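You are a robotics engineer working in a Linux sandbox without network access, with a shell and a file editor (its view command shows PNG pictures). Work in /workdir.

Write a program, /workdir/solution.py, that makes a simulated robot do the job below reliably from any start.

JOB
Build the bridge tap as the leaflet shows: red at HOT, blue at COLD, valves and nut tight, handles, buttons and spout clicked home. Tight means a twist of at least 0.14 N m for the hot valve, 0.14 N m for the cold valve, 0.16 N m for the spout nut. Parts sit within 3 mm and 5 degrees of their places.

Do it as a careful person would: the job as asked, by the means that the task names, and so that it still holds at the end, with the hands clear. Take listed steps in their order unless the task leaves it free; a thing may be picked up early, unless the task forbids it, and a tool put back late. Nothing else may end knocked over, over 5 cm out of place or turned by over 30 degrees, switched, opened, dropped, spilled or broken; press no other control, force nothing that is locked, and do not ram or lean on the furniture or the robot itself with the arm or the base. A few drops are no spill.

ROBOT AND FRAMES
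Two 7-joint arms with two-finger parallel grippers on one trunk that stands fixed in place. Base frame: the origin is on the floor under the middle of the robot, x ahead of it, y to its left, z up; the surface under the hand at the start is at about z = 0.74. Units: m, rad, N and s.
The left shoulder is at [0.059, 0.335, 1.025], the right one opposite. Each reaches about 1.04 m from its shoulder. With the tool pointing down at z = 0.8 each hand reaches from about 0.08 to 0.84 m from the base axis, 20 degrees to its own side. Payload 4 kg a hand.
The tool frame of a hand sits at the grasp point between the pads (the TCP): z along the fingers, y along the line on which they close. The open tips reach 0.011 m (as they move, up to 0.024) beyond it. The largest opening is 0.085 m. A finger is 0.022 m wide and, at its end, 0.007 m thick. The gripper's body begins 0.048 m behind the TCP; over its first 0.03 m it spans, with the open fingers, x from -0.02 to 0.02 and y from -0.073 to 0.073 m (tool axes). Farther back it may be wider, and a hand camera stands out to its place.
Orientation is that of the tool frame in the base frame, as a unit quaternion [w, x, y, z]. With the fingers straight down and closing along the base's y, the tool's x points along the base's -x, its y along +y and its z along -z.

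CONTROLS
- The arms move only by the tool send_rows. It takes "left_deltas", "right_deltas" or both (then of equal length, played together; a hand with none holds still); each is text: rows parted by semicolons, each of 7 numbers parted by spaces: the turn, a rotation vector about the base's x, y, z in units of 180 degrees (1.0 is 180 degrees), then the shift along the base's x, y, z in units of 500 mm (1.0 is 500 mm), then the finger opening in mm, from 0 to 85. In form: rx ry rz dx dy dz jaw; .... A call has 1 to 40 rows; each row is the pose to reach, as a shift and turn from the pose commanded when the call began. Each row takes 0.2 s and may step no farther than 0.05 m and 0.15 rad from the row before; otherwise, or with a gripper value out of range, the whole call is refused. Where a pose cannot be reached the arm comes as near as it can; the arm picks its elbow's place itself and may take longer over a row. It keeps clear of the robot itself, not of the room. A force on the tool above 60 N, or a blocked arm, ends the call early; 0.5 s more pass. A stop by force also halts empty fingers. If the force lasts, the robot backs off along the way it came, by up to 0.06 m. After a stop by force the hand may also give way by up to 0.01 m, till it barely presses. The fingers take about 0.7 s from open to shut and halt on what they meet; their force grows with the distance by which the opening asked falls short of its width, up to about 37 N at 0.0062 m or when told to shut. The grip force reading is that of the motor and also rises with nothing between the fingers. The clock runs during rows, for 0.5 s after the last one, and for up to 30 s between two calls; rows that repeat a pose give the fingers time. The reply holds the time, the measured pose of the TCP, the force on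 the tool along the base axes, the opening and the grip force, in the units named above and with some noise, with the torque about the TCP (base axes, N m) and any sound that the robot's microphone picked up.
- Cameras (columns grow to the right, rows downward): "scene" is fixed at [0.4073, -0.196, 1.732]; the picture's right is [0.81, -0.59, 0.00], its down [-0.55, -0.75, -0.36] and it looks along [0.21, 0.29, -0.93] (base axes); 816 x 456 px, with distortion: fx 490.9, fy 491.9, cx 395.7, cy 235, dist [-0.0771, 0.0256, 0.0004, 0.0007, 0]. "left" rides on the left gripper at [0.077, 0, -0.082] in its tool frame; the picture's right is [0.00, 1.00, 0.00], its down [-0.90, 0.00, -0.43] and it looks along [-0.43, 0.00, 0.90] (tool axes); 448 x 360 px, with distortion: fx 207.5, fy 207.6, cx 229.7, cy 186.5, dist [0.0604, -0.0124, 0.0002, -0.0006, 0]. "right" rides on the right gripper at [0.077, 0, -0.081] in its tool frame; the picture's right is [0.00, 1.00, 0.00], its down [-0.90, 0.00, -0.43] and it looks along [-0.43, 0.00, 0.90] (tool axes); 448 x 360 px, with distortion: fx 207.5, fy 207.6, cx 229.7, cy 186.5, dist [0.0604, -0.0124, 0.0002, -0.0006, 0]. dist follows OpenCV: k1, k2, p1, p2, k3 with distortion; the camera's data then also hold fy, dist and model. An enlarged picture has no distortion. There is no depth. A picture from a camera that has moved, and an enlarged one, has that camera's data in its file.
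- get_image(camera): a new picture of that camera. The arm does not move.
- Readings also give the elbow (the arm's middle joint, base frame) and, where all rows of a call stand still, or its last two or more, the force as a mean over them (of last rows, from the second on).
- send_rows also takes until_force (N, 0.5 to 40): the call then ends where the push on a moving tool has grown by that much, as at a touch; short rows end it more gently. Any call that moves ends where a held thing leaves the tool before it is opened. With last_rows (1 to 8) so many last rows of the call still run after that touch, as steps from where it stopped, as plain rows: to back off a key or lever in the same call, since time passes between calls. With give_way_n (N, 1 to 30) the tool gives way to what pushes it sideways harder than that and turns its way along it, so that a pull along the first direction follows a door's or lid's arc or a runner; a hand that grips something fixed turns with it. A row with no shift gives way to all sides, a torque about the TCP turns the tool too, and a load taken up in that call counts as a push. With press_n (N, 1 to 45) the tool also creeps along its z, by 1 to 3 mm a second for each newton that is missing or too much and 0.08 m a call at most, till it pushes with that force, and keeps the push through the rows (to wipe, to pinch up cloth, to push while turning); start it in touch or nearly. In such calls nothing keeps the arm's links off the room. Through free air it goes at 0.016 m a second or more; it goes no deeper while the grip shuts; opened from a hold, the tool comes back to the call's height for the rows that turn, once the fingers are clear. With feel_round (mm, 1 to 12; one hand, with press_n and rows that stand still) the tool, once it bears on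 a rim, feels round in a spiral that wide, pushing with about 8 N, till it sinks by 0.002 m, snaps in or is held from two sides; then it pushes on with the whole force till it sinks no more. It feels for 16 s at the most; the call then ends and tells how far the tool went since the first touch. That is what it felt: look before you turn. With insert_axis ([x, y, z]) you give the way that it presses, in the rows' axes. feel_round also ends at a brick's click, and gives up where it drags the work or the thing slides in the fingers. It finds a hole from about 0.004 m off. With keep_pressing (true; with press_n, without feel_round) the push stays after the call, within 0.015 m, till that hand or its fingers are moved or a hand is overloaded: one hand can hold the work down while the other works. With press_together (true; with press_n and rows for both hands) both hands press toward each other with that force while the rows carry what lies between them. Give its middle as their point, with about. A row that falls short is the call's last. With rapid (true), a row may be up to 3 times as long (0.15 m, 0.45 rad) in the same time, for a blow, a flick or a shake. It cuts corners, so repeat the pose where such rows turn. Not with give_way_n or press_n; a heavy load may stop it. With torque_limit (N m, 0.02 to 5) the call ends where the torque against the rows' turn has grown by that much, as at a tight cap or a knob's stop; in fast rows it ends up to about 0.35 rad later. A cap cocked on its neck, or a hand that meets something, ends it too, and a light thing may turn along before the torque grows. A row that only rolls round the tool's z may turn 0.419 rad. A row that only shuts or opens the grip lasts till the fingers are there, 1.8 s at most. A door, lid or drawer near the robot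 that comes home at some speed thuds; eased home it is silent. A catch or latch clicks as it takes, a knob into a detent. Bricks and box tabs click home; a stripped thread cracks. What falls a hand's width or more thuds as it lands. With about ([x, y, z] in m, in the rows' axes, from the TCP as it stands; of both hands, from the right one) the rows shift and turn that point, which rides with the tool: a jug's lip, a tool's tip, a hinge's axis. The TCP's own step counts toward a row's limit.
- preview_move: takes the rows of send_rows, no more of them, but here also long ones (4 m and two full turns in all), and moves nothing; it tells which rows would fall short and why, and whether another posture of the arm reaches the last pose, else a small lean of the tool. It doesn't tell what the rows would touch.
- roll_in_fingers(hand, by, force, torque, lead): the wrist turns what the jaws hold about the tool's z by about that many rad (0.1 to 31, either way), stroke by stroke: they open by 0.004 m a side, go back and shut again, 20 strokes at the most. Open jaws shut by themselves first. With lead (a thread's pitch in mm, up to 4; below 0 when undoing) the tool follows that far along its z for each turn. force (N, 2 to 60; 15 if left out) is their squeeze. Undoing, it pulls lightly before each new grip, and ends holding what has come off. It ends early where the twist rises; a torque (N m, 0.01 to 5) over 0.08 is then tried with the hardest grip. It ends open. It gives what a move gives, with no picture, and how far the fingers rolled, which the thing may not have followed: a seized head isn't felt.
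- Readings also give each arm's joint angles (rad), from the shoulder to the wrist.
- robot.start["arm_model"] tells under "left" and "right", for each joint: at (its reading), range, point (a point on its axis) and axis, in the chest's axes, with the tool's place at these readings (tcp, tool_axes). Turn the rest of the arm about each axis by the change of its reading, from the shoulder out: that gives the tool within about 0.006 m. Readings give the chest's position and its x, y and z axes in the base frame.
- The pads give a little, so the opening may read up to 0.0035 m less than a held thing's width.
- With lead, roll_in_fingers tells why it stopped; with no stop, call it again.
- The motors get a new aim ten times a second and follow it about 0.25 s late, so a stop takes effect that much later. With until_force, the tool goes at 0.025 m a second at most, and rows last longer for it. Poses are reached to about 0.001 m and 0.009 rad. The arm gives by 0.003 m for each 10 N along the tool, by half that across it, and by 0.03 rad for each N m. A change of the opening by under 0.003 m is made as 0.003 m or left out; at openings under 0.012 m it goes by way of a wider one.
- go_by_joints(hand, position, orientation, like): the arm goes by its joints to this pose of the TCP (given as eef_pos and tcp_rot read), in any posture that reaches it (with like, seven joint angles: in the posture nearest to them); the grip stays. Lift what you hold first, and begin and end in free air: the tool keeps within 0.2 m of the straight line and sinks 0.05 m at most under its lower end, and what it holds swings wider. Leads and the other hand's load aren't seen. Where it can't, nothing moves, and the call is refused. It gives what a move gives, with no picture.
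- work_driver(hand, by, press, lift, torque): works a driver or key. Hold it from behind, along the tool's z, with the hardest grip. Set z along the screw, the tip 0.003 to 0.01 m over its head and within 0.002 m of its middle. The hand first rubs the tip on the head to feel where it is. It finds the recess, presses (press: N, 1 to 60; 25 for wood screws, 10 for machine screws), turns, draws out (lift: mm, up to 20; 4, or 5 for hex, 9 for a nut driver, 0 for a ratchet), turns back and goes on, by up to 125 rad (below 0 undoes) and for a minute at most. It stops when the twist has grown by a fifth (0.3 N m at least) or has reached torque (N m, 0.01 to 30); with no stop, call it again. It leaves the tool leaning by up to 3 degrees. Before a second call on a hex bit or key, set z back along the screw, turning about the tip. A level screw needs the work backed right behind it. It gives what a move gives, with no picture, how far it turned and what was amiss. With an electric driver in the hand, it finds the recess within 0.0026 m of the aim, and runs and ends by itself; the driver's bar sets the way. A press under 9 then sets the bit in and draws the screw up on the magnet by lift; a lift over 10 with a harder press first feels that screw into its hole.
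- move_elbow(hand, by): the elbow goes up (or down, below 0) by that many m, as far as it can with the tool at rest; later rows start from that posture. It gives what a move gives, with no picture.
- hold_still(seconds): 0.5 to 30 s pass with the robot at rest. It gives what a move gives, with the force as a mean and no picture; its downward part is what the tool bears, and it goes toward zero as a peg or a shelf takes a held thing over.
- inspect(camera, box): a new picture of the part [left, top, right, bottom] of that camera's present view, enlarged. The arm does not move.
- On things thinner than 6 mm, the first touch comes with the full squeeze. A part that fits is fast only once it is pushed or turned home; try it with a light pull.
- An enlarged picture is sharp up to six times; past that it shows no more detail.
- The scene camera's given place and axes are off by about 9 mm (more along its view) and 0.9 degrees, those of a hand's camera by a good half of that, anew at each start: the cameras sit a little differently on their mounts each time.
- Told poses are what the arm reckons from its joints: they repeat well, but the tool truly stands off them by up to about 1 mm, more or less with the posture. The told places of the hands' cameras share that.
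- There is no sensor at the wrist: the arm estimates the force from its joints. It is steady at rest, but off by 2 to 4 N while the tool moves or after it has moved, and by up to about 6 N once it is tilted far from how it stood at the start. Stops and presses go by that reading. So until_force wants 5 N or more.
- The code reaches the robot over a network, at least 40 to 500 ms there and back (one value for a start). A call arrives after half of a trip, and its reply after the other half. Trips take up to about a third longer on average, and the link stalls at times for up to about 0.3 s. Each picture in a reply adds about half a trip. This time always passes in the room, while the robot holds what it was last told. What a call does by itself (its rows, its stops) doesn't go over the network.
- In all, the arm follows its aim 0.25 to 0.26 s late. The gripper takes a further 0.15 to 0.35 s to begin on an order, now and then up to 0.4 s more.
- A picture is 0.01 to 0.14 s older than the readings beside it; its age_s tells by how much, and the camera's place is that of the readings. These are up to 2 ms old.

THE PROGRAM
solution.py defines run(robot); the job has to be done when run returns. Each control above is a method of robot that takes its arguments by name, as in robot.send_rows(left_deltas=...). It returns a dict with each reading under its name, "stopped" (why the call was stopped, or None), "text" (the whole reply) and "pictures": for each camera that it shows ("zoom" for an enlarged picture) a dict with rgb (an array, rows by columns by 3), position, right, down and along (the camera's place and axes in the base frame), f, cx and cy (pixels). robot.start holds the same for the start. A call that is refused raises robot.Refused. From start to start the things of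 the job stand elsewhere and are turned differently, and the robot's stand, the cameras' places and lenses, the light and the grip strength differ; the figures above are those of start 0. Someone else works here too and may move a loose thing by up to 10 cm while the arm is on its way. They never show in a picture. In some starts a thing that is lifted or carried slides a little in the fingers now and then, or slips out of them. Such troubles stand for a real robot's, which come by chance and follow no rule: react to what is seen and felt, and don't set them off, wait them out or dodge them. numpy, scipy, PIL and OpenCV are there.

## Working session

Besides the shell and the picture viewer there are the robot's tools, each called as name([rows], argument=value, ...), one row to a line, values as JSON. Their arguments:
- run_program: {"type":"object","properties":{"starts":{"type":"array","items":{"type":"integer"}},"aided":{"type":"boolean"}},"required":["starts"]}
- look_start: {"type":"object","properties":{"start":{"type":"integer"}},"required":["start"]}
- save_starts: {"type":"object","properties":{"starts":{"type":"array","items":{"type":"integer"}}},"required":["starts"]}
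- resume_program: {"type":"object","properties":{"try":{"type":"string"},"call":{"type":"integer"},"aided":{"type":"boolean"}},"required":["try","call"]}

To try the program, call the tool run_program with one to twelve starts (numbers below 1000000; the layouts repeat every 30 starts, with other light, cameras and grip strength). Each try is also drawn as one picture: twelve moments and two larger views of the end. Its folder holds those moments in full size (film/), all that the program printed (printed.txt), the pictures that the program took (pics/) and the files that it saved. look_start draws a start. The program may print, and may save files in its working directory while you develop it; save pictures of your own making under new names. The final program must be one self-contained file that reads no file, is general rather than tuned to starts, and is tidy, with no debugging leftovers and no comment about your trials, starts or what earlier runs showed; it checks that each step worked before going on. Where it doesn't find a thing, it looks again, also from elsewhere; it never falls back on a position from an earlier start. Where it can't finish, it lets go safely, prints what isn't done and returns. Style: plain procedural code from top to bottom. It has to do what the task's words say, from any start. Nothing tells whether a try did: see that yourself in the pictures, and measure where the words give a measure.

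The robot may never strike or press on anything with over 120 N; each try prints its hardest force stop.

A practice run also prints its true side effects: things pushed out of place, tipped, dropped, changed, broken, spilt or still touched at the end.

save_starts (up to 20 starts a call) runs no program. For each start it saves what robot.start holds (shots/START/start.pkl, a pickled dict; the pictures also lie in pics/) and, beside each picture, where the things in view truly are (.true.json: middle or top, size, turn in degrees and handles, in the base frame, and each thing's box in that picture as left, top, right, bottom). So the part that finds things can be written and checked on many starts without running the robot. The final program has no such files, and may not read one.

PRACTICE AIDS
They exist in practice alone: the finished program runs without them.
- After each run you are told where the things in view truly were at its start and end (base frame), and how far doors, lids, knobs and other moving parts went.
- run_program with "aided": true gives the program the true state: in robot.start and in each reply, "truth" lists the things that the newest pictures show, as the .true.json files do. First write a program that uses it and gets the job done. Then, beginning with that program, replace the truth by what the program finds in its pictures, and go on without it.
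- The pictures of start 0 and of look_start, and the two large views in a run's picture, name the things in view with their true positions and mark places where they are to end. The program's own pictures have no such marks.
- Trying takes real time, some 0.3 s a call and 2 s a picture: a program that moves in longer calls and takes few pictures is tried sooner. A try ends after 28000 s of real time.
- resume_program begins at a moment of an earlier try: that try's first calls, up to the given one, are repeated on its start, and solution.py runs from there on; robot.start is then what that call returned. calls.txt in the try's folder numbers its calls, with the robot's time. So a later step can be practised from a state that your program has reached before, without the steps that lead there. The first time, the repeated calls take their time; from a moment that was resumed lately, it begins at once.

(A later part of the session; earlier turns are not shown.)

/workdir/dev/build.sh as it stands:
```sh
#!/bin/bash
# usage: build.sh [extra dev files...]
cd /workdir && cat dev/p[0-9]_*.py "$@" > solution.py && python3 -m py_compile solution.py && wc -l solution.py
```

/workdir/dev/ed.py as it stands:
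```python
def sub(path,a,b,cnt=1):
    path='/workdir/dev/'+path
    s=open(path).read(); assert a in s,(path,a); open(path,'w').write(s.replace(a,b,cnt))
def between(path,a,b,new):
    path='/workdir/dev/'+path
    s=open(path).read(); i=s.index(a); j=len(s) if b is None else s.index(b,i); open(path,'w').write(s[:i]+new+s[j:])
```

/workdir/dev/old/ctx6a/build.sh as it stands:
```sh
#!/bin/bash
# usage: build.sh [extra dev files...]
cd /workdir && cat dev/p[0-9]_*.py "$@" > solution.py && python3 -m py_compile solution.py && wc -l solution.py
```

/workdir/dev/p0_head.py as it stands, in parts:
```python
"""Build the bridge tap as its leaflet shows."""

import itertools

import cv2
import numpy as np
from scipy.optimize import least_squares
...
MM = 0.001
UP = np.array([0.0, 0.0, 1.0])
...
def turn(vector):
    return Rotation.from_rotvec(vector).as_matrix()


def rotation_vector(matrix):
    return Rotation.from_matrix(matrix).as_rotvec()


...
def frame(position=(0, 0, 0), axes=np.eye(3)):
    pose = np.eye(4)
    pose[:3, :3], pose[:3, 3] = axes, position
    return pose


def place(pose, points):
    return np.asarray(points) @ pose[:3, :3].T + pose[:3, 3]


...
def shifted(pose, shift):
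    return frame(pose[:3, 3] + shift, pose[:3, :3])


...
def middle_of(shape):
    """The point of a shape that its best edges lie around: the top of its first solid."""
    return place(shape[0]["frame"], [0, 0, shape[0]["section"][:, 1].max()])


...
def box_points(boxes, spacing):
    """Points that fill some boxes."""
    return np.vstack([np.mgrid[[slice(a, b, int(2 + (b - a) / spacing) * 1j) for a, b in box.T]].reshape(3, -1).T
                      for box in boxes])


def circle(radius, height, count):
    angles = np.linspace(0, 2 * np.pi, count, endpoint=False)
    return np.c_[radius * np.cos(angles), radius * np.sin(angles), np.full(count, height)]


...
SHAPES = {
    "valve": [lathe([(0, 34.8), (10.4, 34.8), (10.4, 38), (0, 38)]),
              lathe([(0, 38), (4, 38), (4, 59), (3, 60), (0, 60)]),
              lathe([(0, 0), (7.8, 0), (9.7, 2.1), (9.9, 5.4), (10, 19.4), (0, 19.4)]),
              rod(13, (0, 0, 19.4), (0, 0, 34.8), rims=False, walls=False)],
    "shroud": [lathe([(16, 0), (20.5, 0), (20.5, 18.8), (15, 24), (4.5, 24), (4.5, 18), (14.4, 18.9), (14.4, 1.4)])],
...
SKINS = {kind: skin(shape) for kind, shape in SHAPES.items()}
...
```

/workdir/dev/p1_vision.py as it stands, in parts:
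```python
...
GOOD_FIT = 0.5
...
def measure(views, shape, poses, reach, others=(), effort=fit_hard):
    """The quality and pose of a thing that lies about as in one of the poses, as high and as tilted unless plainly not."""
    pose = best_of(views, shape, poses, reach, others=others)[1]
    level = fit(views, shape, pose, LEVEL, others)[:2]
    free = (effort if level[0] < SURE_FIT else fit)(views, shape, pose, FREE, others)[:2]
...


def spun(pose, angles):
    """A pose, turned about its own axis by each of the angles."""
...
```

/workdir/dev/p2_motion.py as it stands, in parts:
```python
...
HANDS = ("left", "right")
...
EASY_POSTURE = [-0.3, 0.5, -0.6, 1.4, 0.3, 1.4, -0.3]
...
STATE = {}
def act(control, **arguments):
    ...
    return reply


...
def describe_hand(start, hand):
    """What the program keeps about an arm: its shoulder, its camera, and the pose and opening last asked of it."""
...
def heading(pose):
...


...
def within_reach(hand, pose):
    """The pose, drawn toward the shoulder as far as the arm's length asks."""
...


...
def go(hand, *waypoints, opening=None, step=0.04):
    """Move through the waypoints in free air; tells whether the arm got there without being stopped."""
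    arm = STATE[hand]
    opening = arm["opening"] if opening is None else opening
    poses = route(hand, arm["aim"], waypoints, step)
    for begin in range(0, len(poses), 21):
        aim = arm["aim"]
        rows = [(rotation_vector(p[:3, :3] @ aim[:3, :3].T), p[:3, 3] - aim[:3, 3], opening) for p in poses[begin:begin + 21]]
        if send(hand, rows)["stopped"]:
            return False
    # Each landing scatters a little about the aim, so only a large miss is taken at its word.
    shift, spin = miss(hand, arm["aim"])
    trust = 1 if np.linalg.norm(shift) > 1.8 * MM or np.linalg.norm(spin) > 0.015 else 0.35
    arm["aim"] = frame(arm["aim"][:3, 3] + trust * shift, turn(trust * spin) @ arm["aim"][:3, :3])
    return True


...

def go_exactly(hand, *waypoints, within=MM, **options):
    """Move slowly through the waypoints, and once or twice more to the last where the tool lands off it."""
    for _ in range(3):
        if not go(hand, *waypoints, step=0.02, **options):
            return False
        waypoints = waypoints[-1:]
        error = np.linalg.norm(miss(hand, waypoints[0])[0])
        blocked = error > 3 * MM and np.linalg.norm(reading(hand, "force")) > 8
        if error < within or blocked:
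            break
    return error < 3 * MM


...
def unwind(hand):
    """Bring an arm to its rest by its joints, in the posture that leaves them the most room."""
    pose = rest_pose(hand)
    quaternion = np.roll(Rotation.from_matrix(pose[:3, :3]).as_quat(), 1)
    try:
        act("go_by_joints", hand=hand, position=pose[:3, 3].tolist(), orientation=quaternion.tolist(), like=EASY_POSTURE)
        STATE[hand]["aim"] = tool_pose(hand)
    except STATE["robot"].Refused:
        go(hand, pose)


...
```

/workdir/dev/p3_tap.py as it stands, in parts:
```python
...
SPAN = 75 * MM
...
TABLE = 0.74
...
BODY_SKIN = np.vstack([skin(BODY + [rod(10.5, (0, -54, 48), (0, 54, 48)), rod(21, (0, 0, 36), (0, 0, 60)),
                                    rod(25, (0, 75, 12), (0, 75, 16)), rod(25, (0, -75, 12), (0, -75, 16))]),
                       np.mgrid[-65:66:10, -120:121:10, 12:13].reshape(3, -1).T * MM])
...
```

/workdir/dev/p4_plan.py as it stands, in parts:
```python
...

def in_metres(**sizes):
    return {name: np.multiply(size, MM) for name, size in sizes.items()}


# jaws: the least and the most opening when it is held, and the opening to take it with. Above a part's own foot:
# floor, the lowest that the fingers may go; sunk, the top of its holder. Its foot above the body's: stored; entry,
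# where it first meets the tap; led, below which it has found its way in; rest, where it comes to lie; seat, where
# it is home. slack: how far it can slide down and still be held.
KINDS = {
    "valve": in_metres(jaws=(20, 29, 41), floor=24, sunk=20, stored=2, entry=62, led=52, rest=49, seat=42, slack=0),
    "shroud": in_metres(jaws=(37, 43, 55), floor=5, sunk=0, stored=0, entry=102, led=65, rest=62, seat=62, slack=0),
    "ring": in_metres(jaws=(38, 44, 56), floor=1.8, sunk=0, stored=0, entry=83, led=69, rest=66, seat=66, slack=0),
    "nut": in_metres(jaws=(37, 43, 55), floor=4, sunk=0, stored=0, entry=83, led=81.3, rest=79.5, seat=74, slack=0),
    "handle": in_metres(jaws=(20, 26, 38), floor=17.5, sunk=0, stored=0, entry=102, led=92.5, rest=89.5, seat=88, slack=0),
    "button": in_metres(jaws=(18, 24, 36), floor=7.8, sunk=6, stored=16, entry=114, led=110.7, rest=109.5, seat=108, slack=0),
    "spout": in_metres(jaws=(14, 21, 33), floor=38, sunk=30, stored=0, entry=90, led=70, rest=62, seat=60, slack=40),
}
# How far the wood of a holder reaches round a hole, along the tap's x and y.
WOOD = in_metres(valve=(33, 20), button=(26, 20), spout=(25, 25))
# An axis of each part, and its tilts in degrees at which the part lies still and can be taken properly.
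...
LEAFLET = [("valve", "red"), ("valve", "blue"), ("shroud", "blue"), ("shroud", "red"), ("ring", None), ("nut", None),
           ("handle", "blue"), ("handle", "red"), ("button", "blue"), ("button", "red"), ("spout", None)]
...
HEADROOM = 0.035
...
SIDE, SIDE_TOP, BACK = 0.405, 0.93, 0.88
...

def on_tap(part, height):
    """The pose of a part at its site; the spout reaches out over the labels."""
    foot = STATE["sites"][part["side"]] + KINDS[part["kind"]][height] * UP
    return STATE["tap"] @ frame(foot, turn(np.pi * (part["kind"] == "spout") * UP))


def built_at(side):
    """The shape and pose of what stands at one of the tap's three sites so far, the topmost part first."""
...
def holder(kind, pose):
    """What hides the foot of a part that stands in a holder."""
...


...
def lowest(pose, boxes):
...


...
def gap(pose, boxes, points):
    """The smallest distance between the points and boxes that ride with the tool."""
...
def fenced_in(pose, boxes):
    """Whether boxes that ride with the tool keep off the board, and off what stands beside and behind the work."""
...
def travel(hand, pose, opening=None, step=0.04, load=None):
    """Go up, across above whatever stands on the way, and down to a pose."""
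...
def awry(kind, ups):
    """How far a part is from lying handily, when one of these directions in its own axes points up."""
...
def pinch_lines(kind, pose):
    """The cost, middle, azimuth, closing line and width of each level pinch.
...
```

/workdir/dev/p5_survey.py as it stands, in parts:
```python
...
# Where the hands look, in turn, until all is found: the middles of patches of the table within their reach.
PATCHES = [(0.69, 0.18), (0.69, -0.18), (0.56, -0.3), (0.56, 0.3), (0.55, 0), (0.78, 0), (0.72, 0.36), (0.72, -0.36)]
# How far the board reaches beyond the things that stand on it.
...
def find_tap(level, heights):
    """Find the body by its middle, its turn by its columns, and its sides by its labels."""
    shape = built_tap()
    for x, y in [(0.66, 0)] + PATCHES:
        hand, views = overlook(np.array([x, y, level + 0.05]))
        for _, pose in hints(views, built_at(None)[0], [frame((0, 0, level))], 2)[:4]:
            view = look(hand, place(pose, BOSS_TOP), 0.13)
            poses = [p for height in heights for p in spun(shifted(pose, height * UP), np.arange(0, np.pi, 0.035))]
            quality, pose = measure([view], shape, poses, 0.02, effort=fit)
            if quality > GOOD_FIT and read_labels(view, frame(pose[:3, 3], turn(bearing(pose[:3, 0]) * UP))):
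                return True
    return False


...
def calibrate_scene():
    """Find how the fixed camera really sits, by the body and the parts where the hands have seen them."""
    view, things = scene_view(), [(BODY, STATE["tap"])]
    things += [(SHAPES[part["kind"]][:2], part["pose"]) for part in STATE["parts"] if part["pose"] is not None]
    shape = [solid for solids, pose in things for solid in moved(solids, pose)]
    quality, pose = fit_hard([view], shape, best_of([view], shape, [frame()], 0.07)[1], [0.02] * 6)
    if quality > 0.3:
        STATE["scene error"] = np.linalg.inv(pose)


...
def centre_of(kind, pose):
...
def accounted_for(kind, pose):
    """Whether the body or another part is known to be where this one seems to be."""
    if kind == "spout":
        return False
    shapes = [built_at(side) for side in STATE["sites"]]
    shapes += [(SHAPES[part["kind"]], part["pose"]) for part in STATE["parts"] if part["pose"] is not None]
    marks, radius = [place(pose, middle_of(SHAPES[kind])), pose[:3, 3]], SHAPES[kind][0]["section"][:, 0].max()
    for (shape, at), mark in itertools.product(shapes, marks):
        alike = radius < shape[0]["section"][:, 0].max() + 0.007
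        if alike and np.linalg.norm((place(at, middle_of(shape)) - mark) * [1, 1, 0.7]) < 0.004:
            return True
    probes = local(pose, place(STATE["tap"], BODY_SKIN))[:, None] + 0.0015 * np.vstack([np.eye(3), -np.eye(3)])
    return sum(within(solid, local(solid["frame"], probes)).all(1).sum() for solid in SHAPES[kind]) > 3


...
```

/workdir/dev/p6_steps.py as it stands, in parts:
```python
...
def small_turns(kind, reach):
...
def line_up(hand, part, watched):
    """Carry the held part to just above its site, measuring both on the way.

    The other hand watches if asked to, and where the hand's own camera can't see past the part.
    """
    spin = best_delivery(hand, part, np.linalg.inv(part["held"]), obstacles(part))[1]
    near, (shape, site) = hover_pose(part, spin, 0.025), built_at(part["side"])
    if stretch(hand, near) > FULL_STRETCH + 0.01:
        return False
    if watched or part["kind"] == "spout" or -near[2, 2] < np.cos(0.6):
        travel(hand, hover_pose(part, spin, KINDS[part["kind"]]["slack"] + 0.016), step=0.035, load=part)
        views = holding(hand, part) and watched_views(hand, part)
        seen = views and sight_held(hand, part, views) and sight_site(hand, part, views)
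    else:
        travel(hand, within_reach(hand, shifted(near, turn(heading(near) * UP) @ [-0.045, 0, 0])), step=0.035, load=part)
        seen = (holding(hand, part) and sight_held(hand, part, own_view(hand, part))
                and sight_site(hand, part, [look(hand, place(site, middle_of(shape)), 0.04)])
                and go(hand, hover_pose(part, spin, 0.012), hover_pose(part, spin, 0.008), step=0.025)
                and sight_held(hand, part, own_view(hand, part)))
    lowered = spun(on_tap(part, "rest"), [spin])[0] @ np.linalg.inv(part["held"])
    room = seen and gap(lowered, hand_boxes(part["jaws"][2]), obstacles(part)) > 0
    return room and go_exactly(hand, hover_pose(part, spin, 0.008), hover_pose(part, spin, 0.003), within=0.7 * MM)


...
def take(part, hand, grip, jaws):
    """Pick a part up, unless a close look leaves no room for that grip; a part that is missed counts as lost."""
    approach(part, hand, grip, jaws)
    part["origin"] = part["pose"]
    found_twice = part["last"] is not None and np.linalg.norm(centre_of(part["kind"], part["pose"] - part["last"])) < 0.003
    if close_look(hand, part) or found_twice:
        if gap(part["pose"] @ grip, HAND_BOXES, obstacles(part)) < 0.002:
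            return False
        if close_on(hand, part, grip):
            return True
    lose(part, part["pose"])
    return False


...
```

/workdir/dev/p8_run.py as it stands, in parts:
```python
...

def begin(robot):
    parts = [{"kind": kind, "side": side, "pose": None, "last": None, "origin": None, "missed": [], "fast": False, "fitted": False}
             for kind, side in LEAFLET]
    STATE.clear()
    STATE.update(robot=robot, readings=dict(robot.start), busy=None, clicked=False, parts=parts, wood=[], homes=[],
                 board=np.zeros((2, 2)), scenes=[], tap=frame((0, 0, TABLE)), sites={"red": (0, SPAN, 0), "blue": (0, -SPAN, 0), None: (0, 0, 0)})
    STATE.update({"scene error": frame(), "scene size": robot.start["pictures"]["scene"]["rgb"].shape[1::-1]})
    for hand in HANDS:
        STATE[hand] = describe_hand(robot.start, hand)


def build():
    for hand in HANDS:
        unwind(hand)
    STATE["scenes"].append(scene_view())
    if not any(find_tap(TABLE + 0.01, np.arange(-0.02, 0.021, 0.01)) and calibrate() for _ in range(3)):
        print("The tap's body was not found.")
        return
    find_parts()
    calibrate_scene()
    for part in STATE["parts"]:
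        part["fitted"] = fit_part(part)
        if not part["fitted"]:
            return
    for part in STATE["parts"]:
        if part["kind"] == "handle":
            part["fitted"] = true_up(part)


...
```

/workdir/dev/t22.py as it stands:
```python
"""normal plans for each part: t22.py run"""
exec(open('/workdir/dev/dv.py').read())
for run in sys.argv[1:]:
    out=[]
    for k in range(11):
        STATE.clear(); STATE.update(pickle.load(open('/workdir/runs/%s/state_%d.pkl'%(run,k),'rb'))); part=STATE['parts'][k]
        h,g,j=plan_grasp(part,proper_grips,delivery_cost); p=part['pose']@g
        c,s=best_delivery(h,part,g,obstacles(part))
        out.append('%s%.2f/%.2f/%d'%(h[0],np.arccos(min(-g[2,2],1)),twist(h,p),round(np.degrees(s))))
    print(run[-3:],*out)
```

View /workdir/runs/040_start24/film.png

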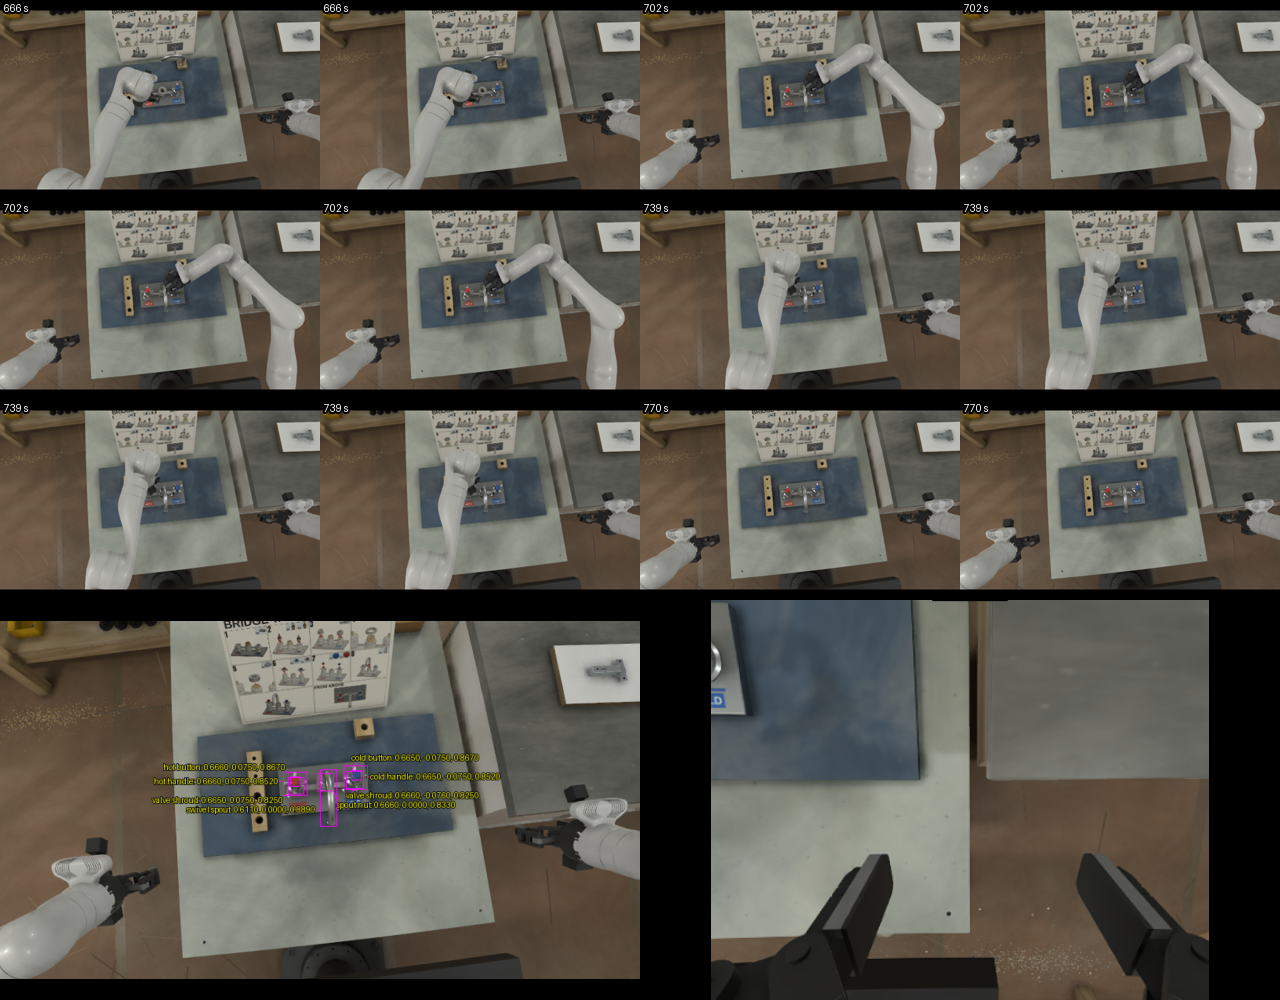

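```bash
cd /workdir && mkdir -p dev/old/ctx11 && cp dev/p*.py dev/old/ctx11/ && dev/build.sh && cat > dev/lint.py <<'EOF'
import ast, builtins, collections, re
src = open("/workdir/solution.py").read()
tree = ast.parse(src)
top = {}
for n in tree.body:
    if isinstance(n, ast.FunctionDef): 
        if n.name in top: print("twice", n.name)
        top[n.name] = n.lineno
    elif isinstance(n, ast.Assign):
        for t in n.targets:
            for m in ast.walk(t):
                if isinstance(m, ast.Name):
                    if m.id in top: print("twice", m.id)
                    top[m.id] = n.lineno
    elif isinstance(n, (ast.Import, ast.ImportFrom)):
        for a in n.names: top[a.asname or a.name] = n.lineno
loads = collections.Counter(m.id for m in ast.walk(tree) if isinstance(m, ast.Name) and isinstance(m.ctx, ast.Load))
print("unused top:", [k for k in top if not loads[k]])
for f in tree.body:
    if isinstance(f, ast.FunctionDef):
        stores = {m.id for m in ast.walk(f) if isinstance(m, ast.Name) and isinstance(m.ctx, ast.Store)}
        args = {a.arg for g in ast.walk(f) if isinstance(g, (ast.FunctionDef, ast.Lambda)) for a in g.args.args + g.args.kwonlyargs + [x for x in (g.args.vararg, g.args.kwarg) if x]}
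        inner = {g.name for g in ast.walk(f) if isinstance(g, ast.FunctionDef)}
        inner |= {g.name for g in ast.walk(f) if isinstance(g, ast.ExceptHandler) and g.name}
        used = {m.id for m in ast.walk(f) if isinstance(m, ast.Name) and isinstance(m.ctx, ast.Load)}
        for k in (stores | args) - used - {"_"}: print("unused local", f.name, k)
        for k in used - stores - args - inner - set(top) - set(dir(builtins)): print("undefined", f.name, k)
        for k in (stores | args) & set(top): print("shadows", f.name, k)
lines = src.split("\n")
print("long:", [(i + 1, len(l)) for i, l in enumerate(lines) if len(l) > 125])
print("count >120:", sum(len(l) > 120 for l in lines))
EOF
python3 dev/lint.py
```

```text
1824 solution.py
unused top: ['run']
shadows go begin
shadows go_exactly within
long: [(582, 126), (773, 126), (874, 129), (879, 126), (940, 129), (1026, 127), (1028, 127), (1174, 133), (1770, 131), (1774, 146)]
count >120: 23
```

```bash
cd /workdir && awk 'length>120 {print FILENAME":"FNR": "$0}' dev/p*.py
```

```text
dev/p0_head.py:106:     return float(np.interp(opening, [0, 0.012, 0.023, 0.042, 0.06, 0.085], [0.0233, 0.0242, 0.0241, 0.0224, 0.019, 0.011]))
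dev/p1_vision.py:270:     """The quality and pose of a thing that lies about as in one of the poses, as high and as tilted unless plainly not."""
dev/p2_motion.py:138:         rows = [(rotation_vector(p[:3, :3] @ aim[:3, :3].T), p[:3, 3] - aim[:3, 3], opening) for p in poses[begin:begin + 21]]
dev/p2_motion.py:215:         act("go_by_joints", hand=hand, position=pose[:3, 3].tolist(), orientation=quaternion.tolist(), like=EASY_POSTURE)
dev/p4_plan.py:18:     "handle": in_metres(jaws=(20, 26, 38), floor=17.5, sunk=0, stored=0, entry=102, led=92.5, rest=89.5, seat=88, slack=0),
dev/p4_plan.py:19:     "button": in_metres(jaws=(18, 24, 36), floor=7.8, sunk=6, stored=16, entry=114, led=110.7, rest=109.5, seat=108, slack=0),
dev/p4_plan.py:82:     return frame(np.append(pose[:2, 3], STATE["tap"][2, 3]), STATE["tap"][:3, :3]), np.array([[[-x, -y, 0], [x, y, top]]])
dev/p4_plan.py:87:     clouds = [place(STATE["tap"], BODY_SKIN)] + [place(pose, box_points(boxes, 6 * MM)) for pose, boxes in STATE["wood"]]
dev/p4_plan.py:120:     return not np.any(over_board & (z < STATE["tap"][2, 3]) | (np.abs(y) > SIDE) & (z < SIDE_TOP) | (x > BACK + (z - TABLE) / 2))
dev/p4_plan.py:125:     return lowest(pose, boxes) > STATE["tap"][2, 3] + HEADROOM and fenced_in(pose, boxes) and gap(pose, boxes, points) > 0.013
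dev/p4_plan.py:137:         ends = [within_reach(hand, shifted(p, (height - p[2, 3]) * UP)) if p[2, 3] < height else p for p in (start, pose)]
dev/p4_plan.py:186:     return 0.1 * turned_by + (2 - 2 * abs(pose[2, 2])) * turned_by ** 2 * 0.2 + 2 * max(span - 0.68, 0) + max(turned_by - 2.1, 0)
dev/p4_plan.py:272:     for (cost, middle, azimuth, line, width), lean in itertools.product(pinch_lines(kind, pose), np.arange(-0.75, 1.25, 0.15)):
dev/p4_plan.py:274:         cost += 6 * awry(kind, ups @ axes.T @ pose[:3, :3]).min() + 0.5 * abs(lean) + 20 * np.linalg.norm(middle - own.mean(0))
dev/p5_survey.py:80:     examined = [place(part["pose"], middle_of(SHAPES[part["kind"]])) for part in STATE["parts"] if part["pose"] is not None]
dev/p5_survey.py:91:         taken = any(part["pose"] is not None and np.linalg.norm(part["pose"][:2, 3] - pose[:2, 3]) < 0.02 for part in STATE["parts"])
dev/p6_steps.py:96:     points = np.vstack([place(tool @ part["held"], SKINS[kind]), place(site, middle_of(shape) + circle(0.02, -0.02, 8))])
dev/p6_steps.py:163:         travel(hand, within_reach(hand, shifted(near, turn(heading(near) * UP) @ [-0.045, 0, 0])), step=0.035, load=part)
dev/p6_steps.py:219:         quality, pose = measure(views, SHAPES[kind], spun(expected, small_turns(kind, 0.8)), 0.008, [built_at(part["side"])])
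dev/p6_steps.py:220:         if quality > GOOD_FIT and abs(pose[2, 3] - expected[2, 3]) < max(0.0023, size / 20) and pose[2, 2] > np.cos(0.07):
dev/p6_steps.py:232:     found_twice = part["last"] is not None and np.linalg.norm(centre_of(part["kind"], part["pose"] - part["last"])) < 0.003
dev/p8_run.py:41:     parts = [{"kind": kind, "side": side, "pose": None, "last": None, "origin": None, "missed": [], "fast": False, "fitted": False}
dev/p8_run.py:45:                  board=np.zeros((2, 2)), scenes=[], tap=frame((0, 0, TABLE)), sites={"red": (0, SPAN, 0), "blue": (0, -SPAN, 0), None: (0, 0, 0)})
```

```bash
cd /workdir && cat dev/ed.py && python3 - <<'EOF'
import sys; sys.path.insert(0, "dev")
from ed import sub, between

sub("p0_head.py", '''"""Build the bridge tap as its leaflet shows."""''',
'''"""Build the bridge tap as its leaflet shows.

The body and the parts are found by fitting the outlines of their shapes to enlarged pictures. Each part in turn is
taken, measured in the fingers, set in by feel, screwed tight or clicked home, and looked at again. One that has been
moved or has slipped is looked for and taken anew. A pose is a 4 by 4 matrix, in the base frame unless said otherwise.
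"""''')
sub("p0_head.py", '''    return float(np.interp(opening, [0, 0.012, 0.023, 0.042, 0.06, 0.085], [0.0233, 0.0242, 0.0241, 0.0224, 0.019, 0.011]))''',
'''    return MM * float(np.interp(opening / MM, [0, 12, 23, 42, 60, 85], [23.3, 24.2, 24.1, 22.4, 19, 11]))''')
sub("p1_vision.py", '''    """The quality and pose of a thing that lies about as in one of the poses, as high and as tilted unless plainly not."""''',
'''    """The quality and pose of a thing that lies about as in one of the poses; height and tilt change only if clear."""''')
sub("p2_motion.py", '''    for begin in range(0, len(poses), 21):
        aim = arm["aim"]
        rows = [(rotation_vector(p[:3, :3] @ aim[:3, :3].T), p[:3, 3] - aim[:3, 3], opening) for p in poses[begin:begin + 21]]
''', '''    for leg in (poses[k:k + 21] for k in range(0, len(poses), 21)):
        aim = arm["aim"]
        rows = [(rotation_vector(p[:3, :3] @ aim[:3, :3].T), p[:3, 3] - aim[:3, 3], opening) for p in leg]
''')
sub("p2_motion.py", '''    quaternion = np.roll(Rotation.from_matrix(pose[:3, :3]).as_quat(), 1)
    try:
        act("go_by_joints", hand=hand, position=pose[:3, 3].tolist(), orientation=quaternion.tolist(), like=EASY_POSTURE)
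''', '''    quaternion = np.roll(Rotation.from_matrix(pose[:3, :3]).as_quat(), 1).tolist()
    try:
        act("go_by_joints", hand=hand, position=pose[:3, 3].tolist(), orientation=quaternion, like=EASY_POSTURE)
''')
sub("p2_motion.py", "def go_exactly(hand, *waypoints, within=MM, **options):", "def go_exactly(hand, *waypoints, tolerance=MM, **options):")
sub("p2_motion.py", "if error < within or blocked:", "if error < tolerance or blocked:")
sub("p6_steps.py", "within=0.7 * MM)", "tolerance=0.7 * MM)")

between("p4_plan.py", "# jaws: the least and the most opening", "# How far the wood of a holder", '''# jaws: the least and the most opening when it is held, and the opening to take it with. Above a part's own foot:
# floor, the lowest that the fingers may go; sunk, the top of its holder. Its foot above the body's: stored; entry,
# where it first meets the tap; led, below which it has found its way in; rest, where it comes to lie; seat, where
# it is home. slack: how far it can slide down and still be held.
KINDS = {
    "valve": in_metres(jaws=(20, 29, 41), floor=24, entry=62, led=52, rest=49, seat=42, sunk=20, stored=2),
    "shroud": in_metres(jaws=(37, 43, 55), floor=5, entry=102, led=65, rest=62, seat=62),
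    "ring": in_metres(jaws=(38, 44, 56), floor=1.8, entry=83, led=69, rest=66, seat=66),
    "nut": in_metres(jaws=(37, 43, 55), floor=4, entry=83, led=81.3, rest=79.5, seat=74),
    "handle": in_metres(jaws=(20, 26, 38), floor=17.5, entry=102, led=92.5, rest=89.5, seat=88),
    "button": in_metres(jaws=(18, 24, 36), floor=7.8, entry=114, led=110.7, rest=109.5, seat=108, sunk=6, stored=16),
    "spout": in_metres(jaws=(14, 21, 33), floor=38, entry=90, led=70, rest=62, seat=60, sunk=30, slack=40),
}
''')
sub("p4_plan.py", '''def in_metres(**sizes):
    return {name: np.multiply(size, MM) for name, size in sizes.items()}
''', '''def in_metres(**sizes):
    return {name: np.multiply(size, MM) for name, size in {"sunk": 0, "stored": 0, "slack": 0, **sizes}.items()}
''')
sub("p4_plan.py", '''WOOD = in_metres(valve=(33, 20), button=(26, 20), spout=(25, 25))''',
 '''WOOD = {"valve": (0.033, 0.02), "button": (0.026, 0.02), "spout": (0.025, 0.025)}''')
sub("p4_plan.py", '''    return frame(np.append(pose[:2, 3], STATE["tap"][2, 3]), STATE["tap"][:3, :3]), np.array([[[-x, -y, 0], [x, y, top]]])''',
'''    foot = np.append(pose[:2, 3], STATE["tap"][2, 3])
    return frame(foot, STATE["tap"][:3, :3]), np.array([[[-x, -y, 0], [x, y, top]]])''')
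sub("p4_plan.py", '''    clouds = [place(STATE["tap"], BODY_SKIN)] + [place(pose, box_points(boxes, 6 * MM)) for pose, boxes in STATE["wood"]]''',
'''    clouds = [place(STATE["tap"], BODY_SKIN)]
    clouds += [place(pose, box_points(boxes, 6 * MM)) for pose, boxes in STATE["wood"]]''')
sub("p4_plan.py", '''    return not np.any(over_board & (z < STATE["tap"][2, 3]) | (np.abs(y) > SIDE) & (z < SIDE_TOP) | (x > BACK + (z - TABLE) / 2))''',
'''    beside, behind = (np.abs(y) > SIDE) & (z < SIDE_TOP), x > BACK + (z - TABLE) / 2
    return not np.any(over_board & (z < STATE["tap"][2, 3]) | beside | behind)''')
sub("p4_plan.py", '''    return lowest(pose, boxes) > STATE["tap"][2, 3] + HEADROOM and fenced_in(pose, boxes) and gap(pose, boxes, points) > 0.013''',
'''    high = lowest(pose, boxes) > STATE["tap"][2, 3] + HEADROOM
    return high and fenced_in(pose, boxes) and gap(pose, boxes, points) > 0.013''')
sub("p4_plan.py", '''        ends = [within_reach(hand, shifted(p, (height - p[2, 3]) * UP)) if p[2, 3] < height else p for p in (start, pose)]''',
'''        ends = [within_reach(hand, shifted(p, (height - p[2, 3]) * UP)) if p[2, 3] < height else p
                for p in (start, pose)]''')
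sub("p4_plan.py", '''    return 0.1 * turned_by + (2 - 2 * abs(pose[2, 2])) * turned_by ** 2 * 0.2 + 2 * max(span - 0.68, 0) + max(turned_by - 2.1, 0)''',
'''    slant = 1 - abs(pose[2, 2])
    return 0.1 * turned_by + 0.4 * slant * turned_by ** 2 + 2 * max(span - 0.68, 0) + max(turned_by - 2.1, 0)''')
sub("p4_plan.py", '''    for (cost, middle, azimuth, line, width), lean in itertools.product(pinch_lines(kind, pose), np.arange(-0.75, 1.25, 0.15)):
''', '''    leans = np.arange(-0.75, 1.25, 0.15)
    for (cost, middle, azimuth, line, width), lean in itertools.product(pinch_lines(kind, pose), leans):
''')
sub("p4_plan.py", '''        cost += 6 * awry(kind, ups @ axes.T @ pose[:3, :3]).min() + 0.5 * abs(lean) + 20 * np.linalg.norm(middle - own.mean(0))
''', '''        cost += 6 * awry(kind, ups @ axes.T @ pose[:3, :3]).min()
        cost += 0.5 * abs(lean) + 20 * np.linalg.norm(middle - own.mean(0))
''')
sub("p4_plan.py", '''def on_tap(part, height):''', '''def known_parts():
    return [part for part in STATE["parts"] if part["pose"] is not None]


def on_tap(part, height):''')
sub("p5_survey.py", '''    examined = [place(part["pose"], middle_of(SHAPES[part["kind"]])) for part in STATE["parts"] if part["pose"] is not None]''',
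'''    examined = [place(part["pose"], middle_of(SHAPES[part["kind"]])) for part in known_parts()]''')
sub("p5_survey.py", '''        taken = any(part["pose"] is not None and np.linalg.norm(part["pose"][:2, 3] - pose[:2, 3]) < 0.02 for part in STATE["parts"])''',
'''        taken = any(np.linalg.norm(part["pose"][:2, 3] - pose[:2, 3]) < 0.02 for part in known_parts())''')
sub("p5_survey.py", '''    things += [(SHAPES[part["kind"]][:2], part["pose"]) for part in STATE["parts"] if part["pose"] is not None]''',
'''    things += [(SHAPES[part["kind"]][:2], part["pose"]) for part in known_parts()]''')
sub("p5_survey.py", '''    shapes += [(SHAPES[part["kind"]], part["pose"]) for part in STATE["parts"] if part["pose"] is not None]''',
'''    shapes += [(SHAPES[part["kind"]], part["pose"]) for part in known_parts()]''')
sub("p5_survey.py", '''PATCHES = [''', '''AHEAD = (0.66, 0)
PATCHES = [''')
sub("p5_survey.py", "for x, y in [(0.66, 0)] + PATCHES:", "for x, y in [AHEAD] + PATCHES:")
sub("p6_steps.py", '''    points = np.vstack([place(tool @ part["held"], SKINS[kind]), place(site, middle_of(shape) + circle(0.02, -0.02, 8))])
''', '''    round_site = place(site, middle_of(shape) + circle(0.02, -0.02, 8))
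    points = np.vstack([place(tool @ part["held"], SKINS[kind]), round_site])
''')
sub("p6_steps.py", '''        travel(hand, within_reach(hand, shifted(near, turn(heading(near) * UP) @ [-0.045, 0, 0])), step=0.035, load=part)
''', '''        short = shifted(near, turn(heading(near) * UP) @ [-0.045, 0, 0])
        travel(hand, within_reach(hand, short), step=0.035, load=part)
''')
sub("p6_steps.py", '''        quality, pose = measure(views, SHAPES[kind], spun(expected, small_turns(kind, 0.8)), 0.008, [built_at(part["side"])])
        if quality > GOOD_FIT and abs(pose[2, 3] - expected[2, 3]) < max(0.0023, size / 20) and pose[2, 2] > np.cos(0.07):
''', '''        poses = spun(expected, small_turns(kind, 0.8))
        quality, pose = measure(views, SHAPES[kind], poses, 0.008, [built_at(part["side"])])
        as_high = abs(pose[2, 3] - expected[2, 3]) < max(0.0023, size / 20)
        if quality > GOOD_FIT and as_high and pose[2, 2] > np.cos(0.07):
''')
sub("p6_steps.py", '''    part["origin"] = part["pose"]
    found_twice = part["last"] is not None and np.linalg.norm(centre_of(part["kind"], part["pose"] - part["last"])) < 0.003
''', '''    part["origin"], last = part["pose"], part["last"]
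    found_twice = last is not None and np.linalg.norm(centre_of(part["kind"], part["pose"] - last)) < 0.003
''')
between("p8_run.py", "def begin(robot):", "def build():", '''def begin(robot):
    """Set up what the program keeps: the arms, the tap and the parts, none of which is found yet.

    Of a part: pose, where it is; last, where it was when it got lost; origin, where it was taken; missed, the grips
    that failed on it; fast, whether it came tight or clicked; fitted, whether it was then seen in its place.
    """
    STATE.clear()
    STATE.update(robot=robot, readings=dict(robot.start), busy=None, clicked=False)
    STATE.update(tap=frame((0, 0, TABLE)), sites={}, board=np.zeros((2, 2)), wood=[], homes=[], scenes=[])
    STATE["scene error"], STATE["scene size"] = frame(), robot.start["pictures"]["scene"]["rgb"].shape[1::-1]
    STATE["sites"] = {"red": (0, SPAN, 0), "blue": (0, -SPAN, 0), None: (0, 0, 0)}
    STATE["parts"] = [dict(kind=kind, side=side, pose=None, last=None, origin=None, missed=[], fast=False, fitted=False)
                      for kind, side in LEAFLET]
    for hand in HANDS:
        STATE[hand] = describe_hand(robot.start, hand)


''')
sub("p8_run.py", "STATE.update(tap=frame((0, 0, TABLE)), sites={}, board=", "STATE.update(tap=frame((0, 0, TABLE)), board=")
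EOF
dev/build.sh && python3 dev/lint.py; awk 'length>120 {print FILENAME":"FNR": "$0}' dev/p*.py; sed -n 1,30p dev/p4_plan.py; sed -n 38,110p dev/p8_run.py
```

```text
def sub(path,a,b,cnt=1):
    path='/workdir/dev/'+path
    s=open(path).read(); assert a in s,(path,a); open(path,'w').write(s.replace(a,b,cnt))
def between(path,a,b,new):
    path='/workdir/dev/'+path
    s=open(path).read(); i=s.index(a); j=len(s) if b is None else s.index(b,i); open(path,'w').write(s[:i]+new+s[j:])
1852 solution.py
unused top: ['run']
long: []
count >120: 0


# ---------------------------------------------------------------- the parts, and room for the hands

def in_metres(**sizes):
    return {name: np.multiply(size, MM) for name, size in {"sunk": 0, "stored": 0, "slack": 0, **sizes}.items()}


# jaws: the least and the most opening when it is held, and the opening to take it with. Above a part's own foot:
# floor, the lowest that the fingers may go; sunk, the top of its holder. Its foot above the body's: stored; entry,
# where it first meets the tap; led, below which it has found its way in; rest, where it comes to lie; seat, where
# it is home. slack: how far it can slide down and still be held.
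KINDS = {
    "valve": in_metres(jaws=(20, 29, 41), floor=24, entry=62, led=52, rest=49, seat=42, sunk=20, stored=2),
    "shroud": in_metres(jaws=(37, 43, 55), floor=5, entry=102, led=65, rest=62, seat=62),
    "ring": in_metres(jaws=(38, 44, 56), floor=1.8, entry=83, led=69, rest=66, seat=66),
    "nut": in_metres(jaws=(37, 43, 55), floor=4, entry=83, led=81.3, rest=79.5, seat=74),
    "handle": in_metres(jaws=(20, 26, 38), floor=17.5, entry=102, led=92.5, rest=89.5, seat=88),
    "button": in_metres(jaws=(18, 24, 36), floor=7.8, entry=114, led=110.7, rest=109.5, seat=108, sunk=6, stored=16),
    "spout": in_metres(jaws=(14, 21, 33), floor=38, entry=90, led=70, rest=62, seat=60, sunk=30, slack=40),
}
# How far the wood of a holder reaches round a hole, along the tap's x and y.
WOOD = {"valve": (0.033, 0.02), "button": (0.026, 0.02), "spout": (0.025, 0.025)}
# An axis of each part, and its tilts in degrees at which the part lies still and can be taken properly.
HANDY = {"valve": (2, [90]), "shroud": (2, [0, 90]), "ring": (2, [0, 180]), "nut": (2, [0, 90]), "handle": (2, [0]),
         "button": (2, [46, 90]), "spout": (1, [0, 180])}
LEAFLET = [("valve", "red"), ("valve", "blue"), ("shroud", "blue"), ("shroud", "red"), ("ring", None), ("nut", None),
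           ("handle", "blue"), ("handle", "red"), ("button", "blue"), ("button", "red"), ("spout", None)]
COLOURED = ("valve", "handle", "button")
SYMMETRY = {"handle": np.pi / 2, "spout": 2 * np.pi}


def begin(robot):
    """Set up what the program keeps: the arms, the tap and the parts, none of which is found yet.

    Of a part: pose, where it is; last, where it was when it got lost; origin, where it was taken; missed, the grips
    that failed on it; fast, whether it came tight or clicked; fitted, whether it was then seen in its place.
    """
    STATE.clear()
    STATE.update(robot=robot, readings=dict(robot.start), busy=None, clicked=False)
    STATE.update(tap=frame((0, 0, TABLE)), board=np.zeros((2, 2)), wood=[], homes=[], scenes=[])
    STATE["scene error"], STATE["scene size"] = frame(), robot.start["pictures"]["scene"]["rgb"].shape[1::-1]
    STATE["sites"] = {"red": (0, SPAN, 0), "blue": (0, -SPAN, 0), None: (0, 0, 0)}
    STATE["parts"] = [dict(kind=kind, side=side, pose=None, last=None, origin=None, missed=[], fast=False, fitted=False)
                      for kind, side in LEAFLET]
    for hand in HANDS:
        STATE[hand] = describe_hand(robot.start, hand)


def build():
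    for hand in HANDS:
        unwind(hand)
    STATE["scenes"].append(scene_view())
    if not any(find_tap(TABLE + 0.01, np.arange(-0.02, 0.021, 0.01)) and calibrate() for _ in range(3)):
        print("The tap's body was not found.")
        return
    find_parts()
    calibrate_scene()
    for part in STATE["parts"]:
        part["fitted"] = fit_part(part)
        if not part["fitted"]:
            return
    for part in STATE["parts"]:
        if part["kind"] == "handle":
            part["fitted"] = true_up(part)


def withdraw(hand):
    """Lower whatever a hand still holds until it rests, let go of it, and move clear."""
    if STATE[hand]["opening"] == 0 and not empty(hand):
        nudge(hand, (TABLE - reading(hand, "eef_pos")[2]) * UP, rows=40, until_force=8)
        nudge(hand, opening=reading(hand, "grip_width") + 0.012)
        go(hand, backed(STATE[hand]["aim"], 0.05))
    park(hand)


def report():
    for part in STATE["parts"]:
        name = {"red": "hot ", "blue": "cold ", None: ""}[part["side"]] + part["kind"]
        if not part["fitted"]:
            print(f"Not done: the {name} is not fitted.")
        elif abs(skew(part)) > np.radians(5):
            print(f"Not done: the {name} has clicked home askew.")


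def run(robot):
    begin(robot)
    try:
        build()
    except robot.Refused as refusal:
        print("A move was refused:", refusal)
    for hand in HANDS:
        withdraw(hand)
    report()
```

```bash
cd /workdir && python3 - <<'EOF'
import sys; sys.path.insert(0, "dev")
from ed import sub, between
sub("p8_run.py", '''            print(f"Not done: the {name} is not fitted.")''', '''            print(f"Not done: the {name} is not home in its place.")''')
sub("p8_run.py", '''    except robot.Refused as refusal:
        print("A move was refused:", refusal)
''', '''    except Exception as trouble:
        print("The work was broken off:", repr(trouble))
''')
EOF
dev/build.sh && python3 dev/lint.py && (python3 dev/t22.py 2>&1 | tail -15 | cut -c1-200); grep -n "open(\|pickle\|truth\|DEV" solution.py; cp solution.py dev/old/final_a.py
```

```text
1852 solution.py
unused top: ['run']
long: []
count >120: 0
```

```bash
cd /workdir && head -30 dev/t22.py
```

```text
"""normal plans for each part: t22.py run"""
exec(open('/workdir/dev/dv.py').read())
for run in sys.argv[1:]:
    out=[]
    for k in range(11):
        STATE.clear(); STATE.update(pickle.load(open('/workdir/runs/%s/state_%d.pkl'%(run,k),'rb'))); part=STATE['parts'][k]
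        h,g,j=plan_grasp(part,proper_grips,delivery_cost); p=part['pose']@g
        c,s=best_delivery(h,part,g,obstacles(part))
        out.append('%s%.2f/%.2f/%d'%(h[0],np.arccos(min(-g[2,2],1)),twist(h,p),round(np.degrees(s))))
    print(run[-3:],*out)
```

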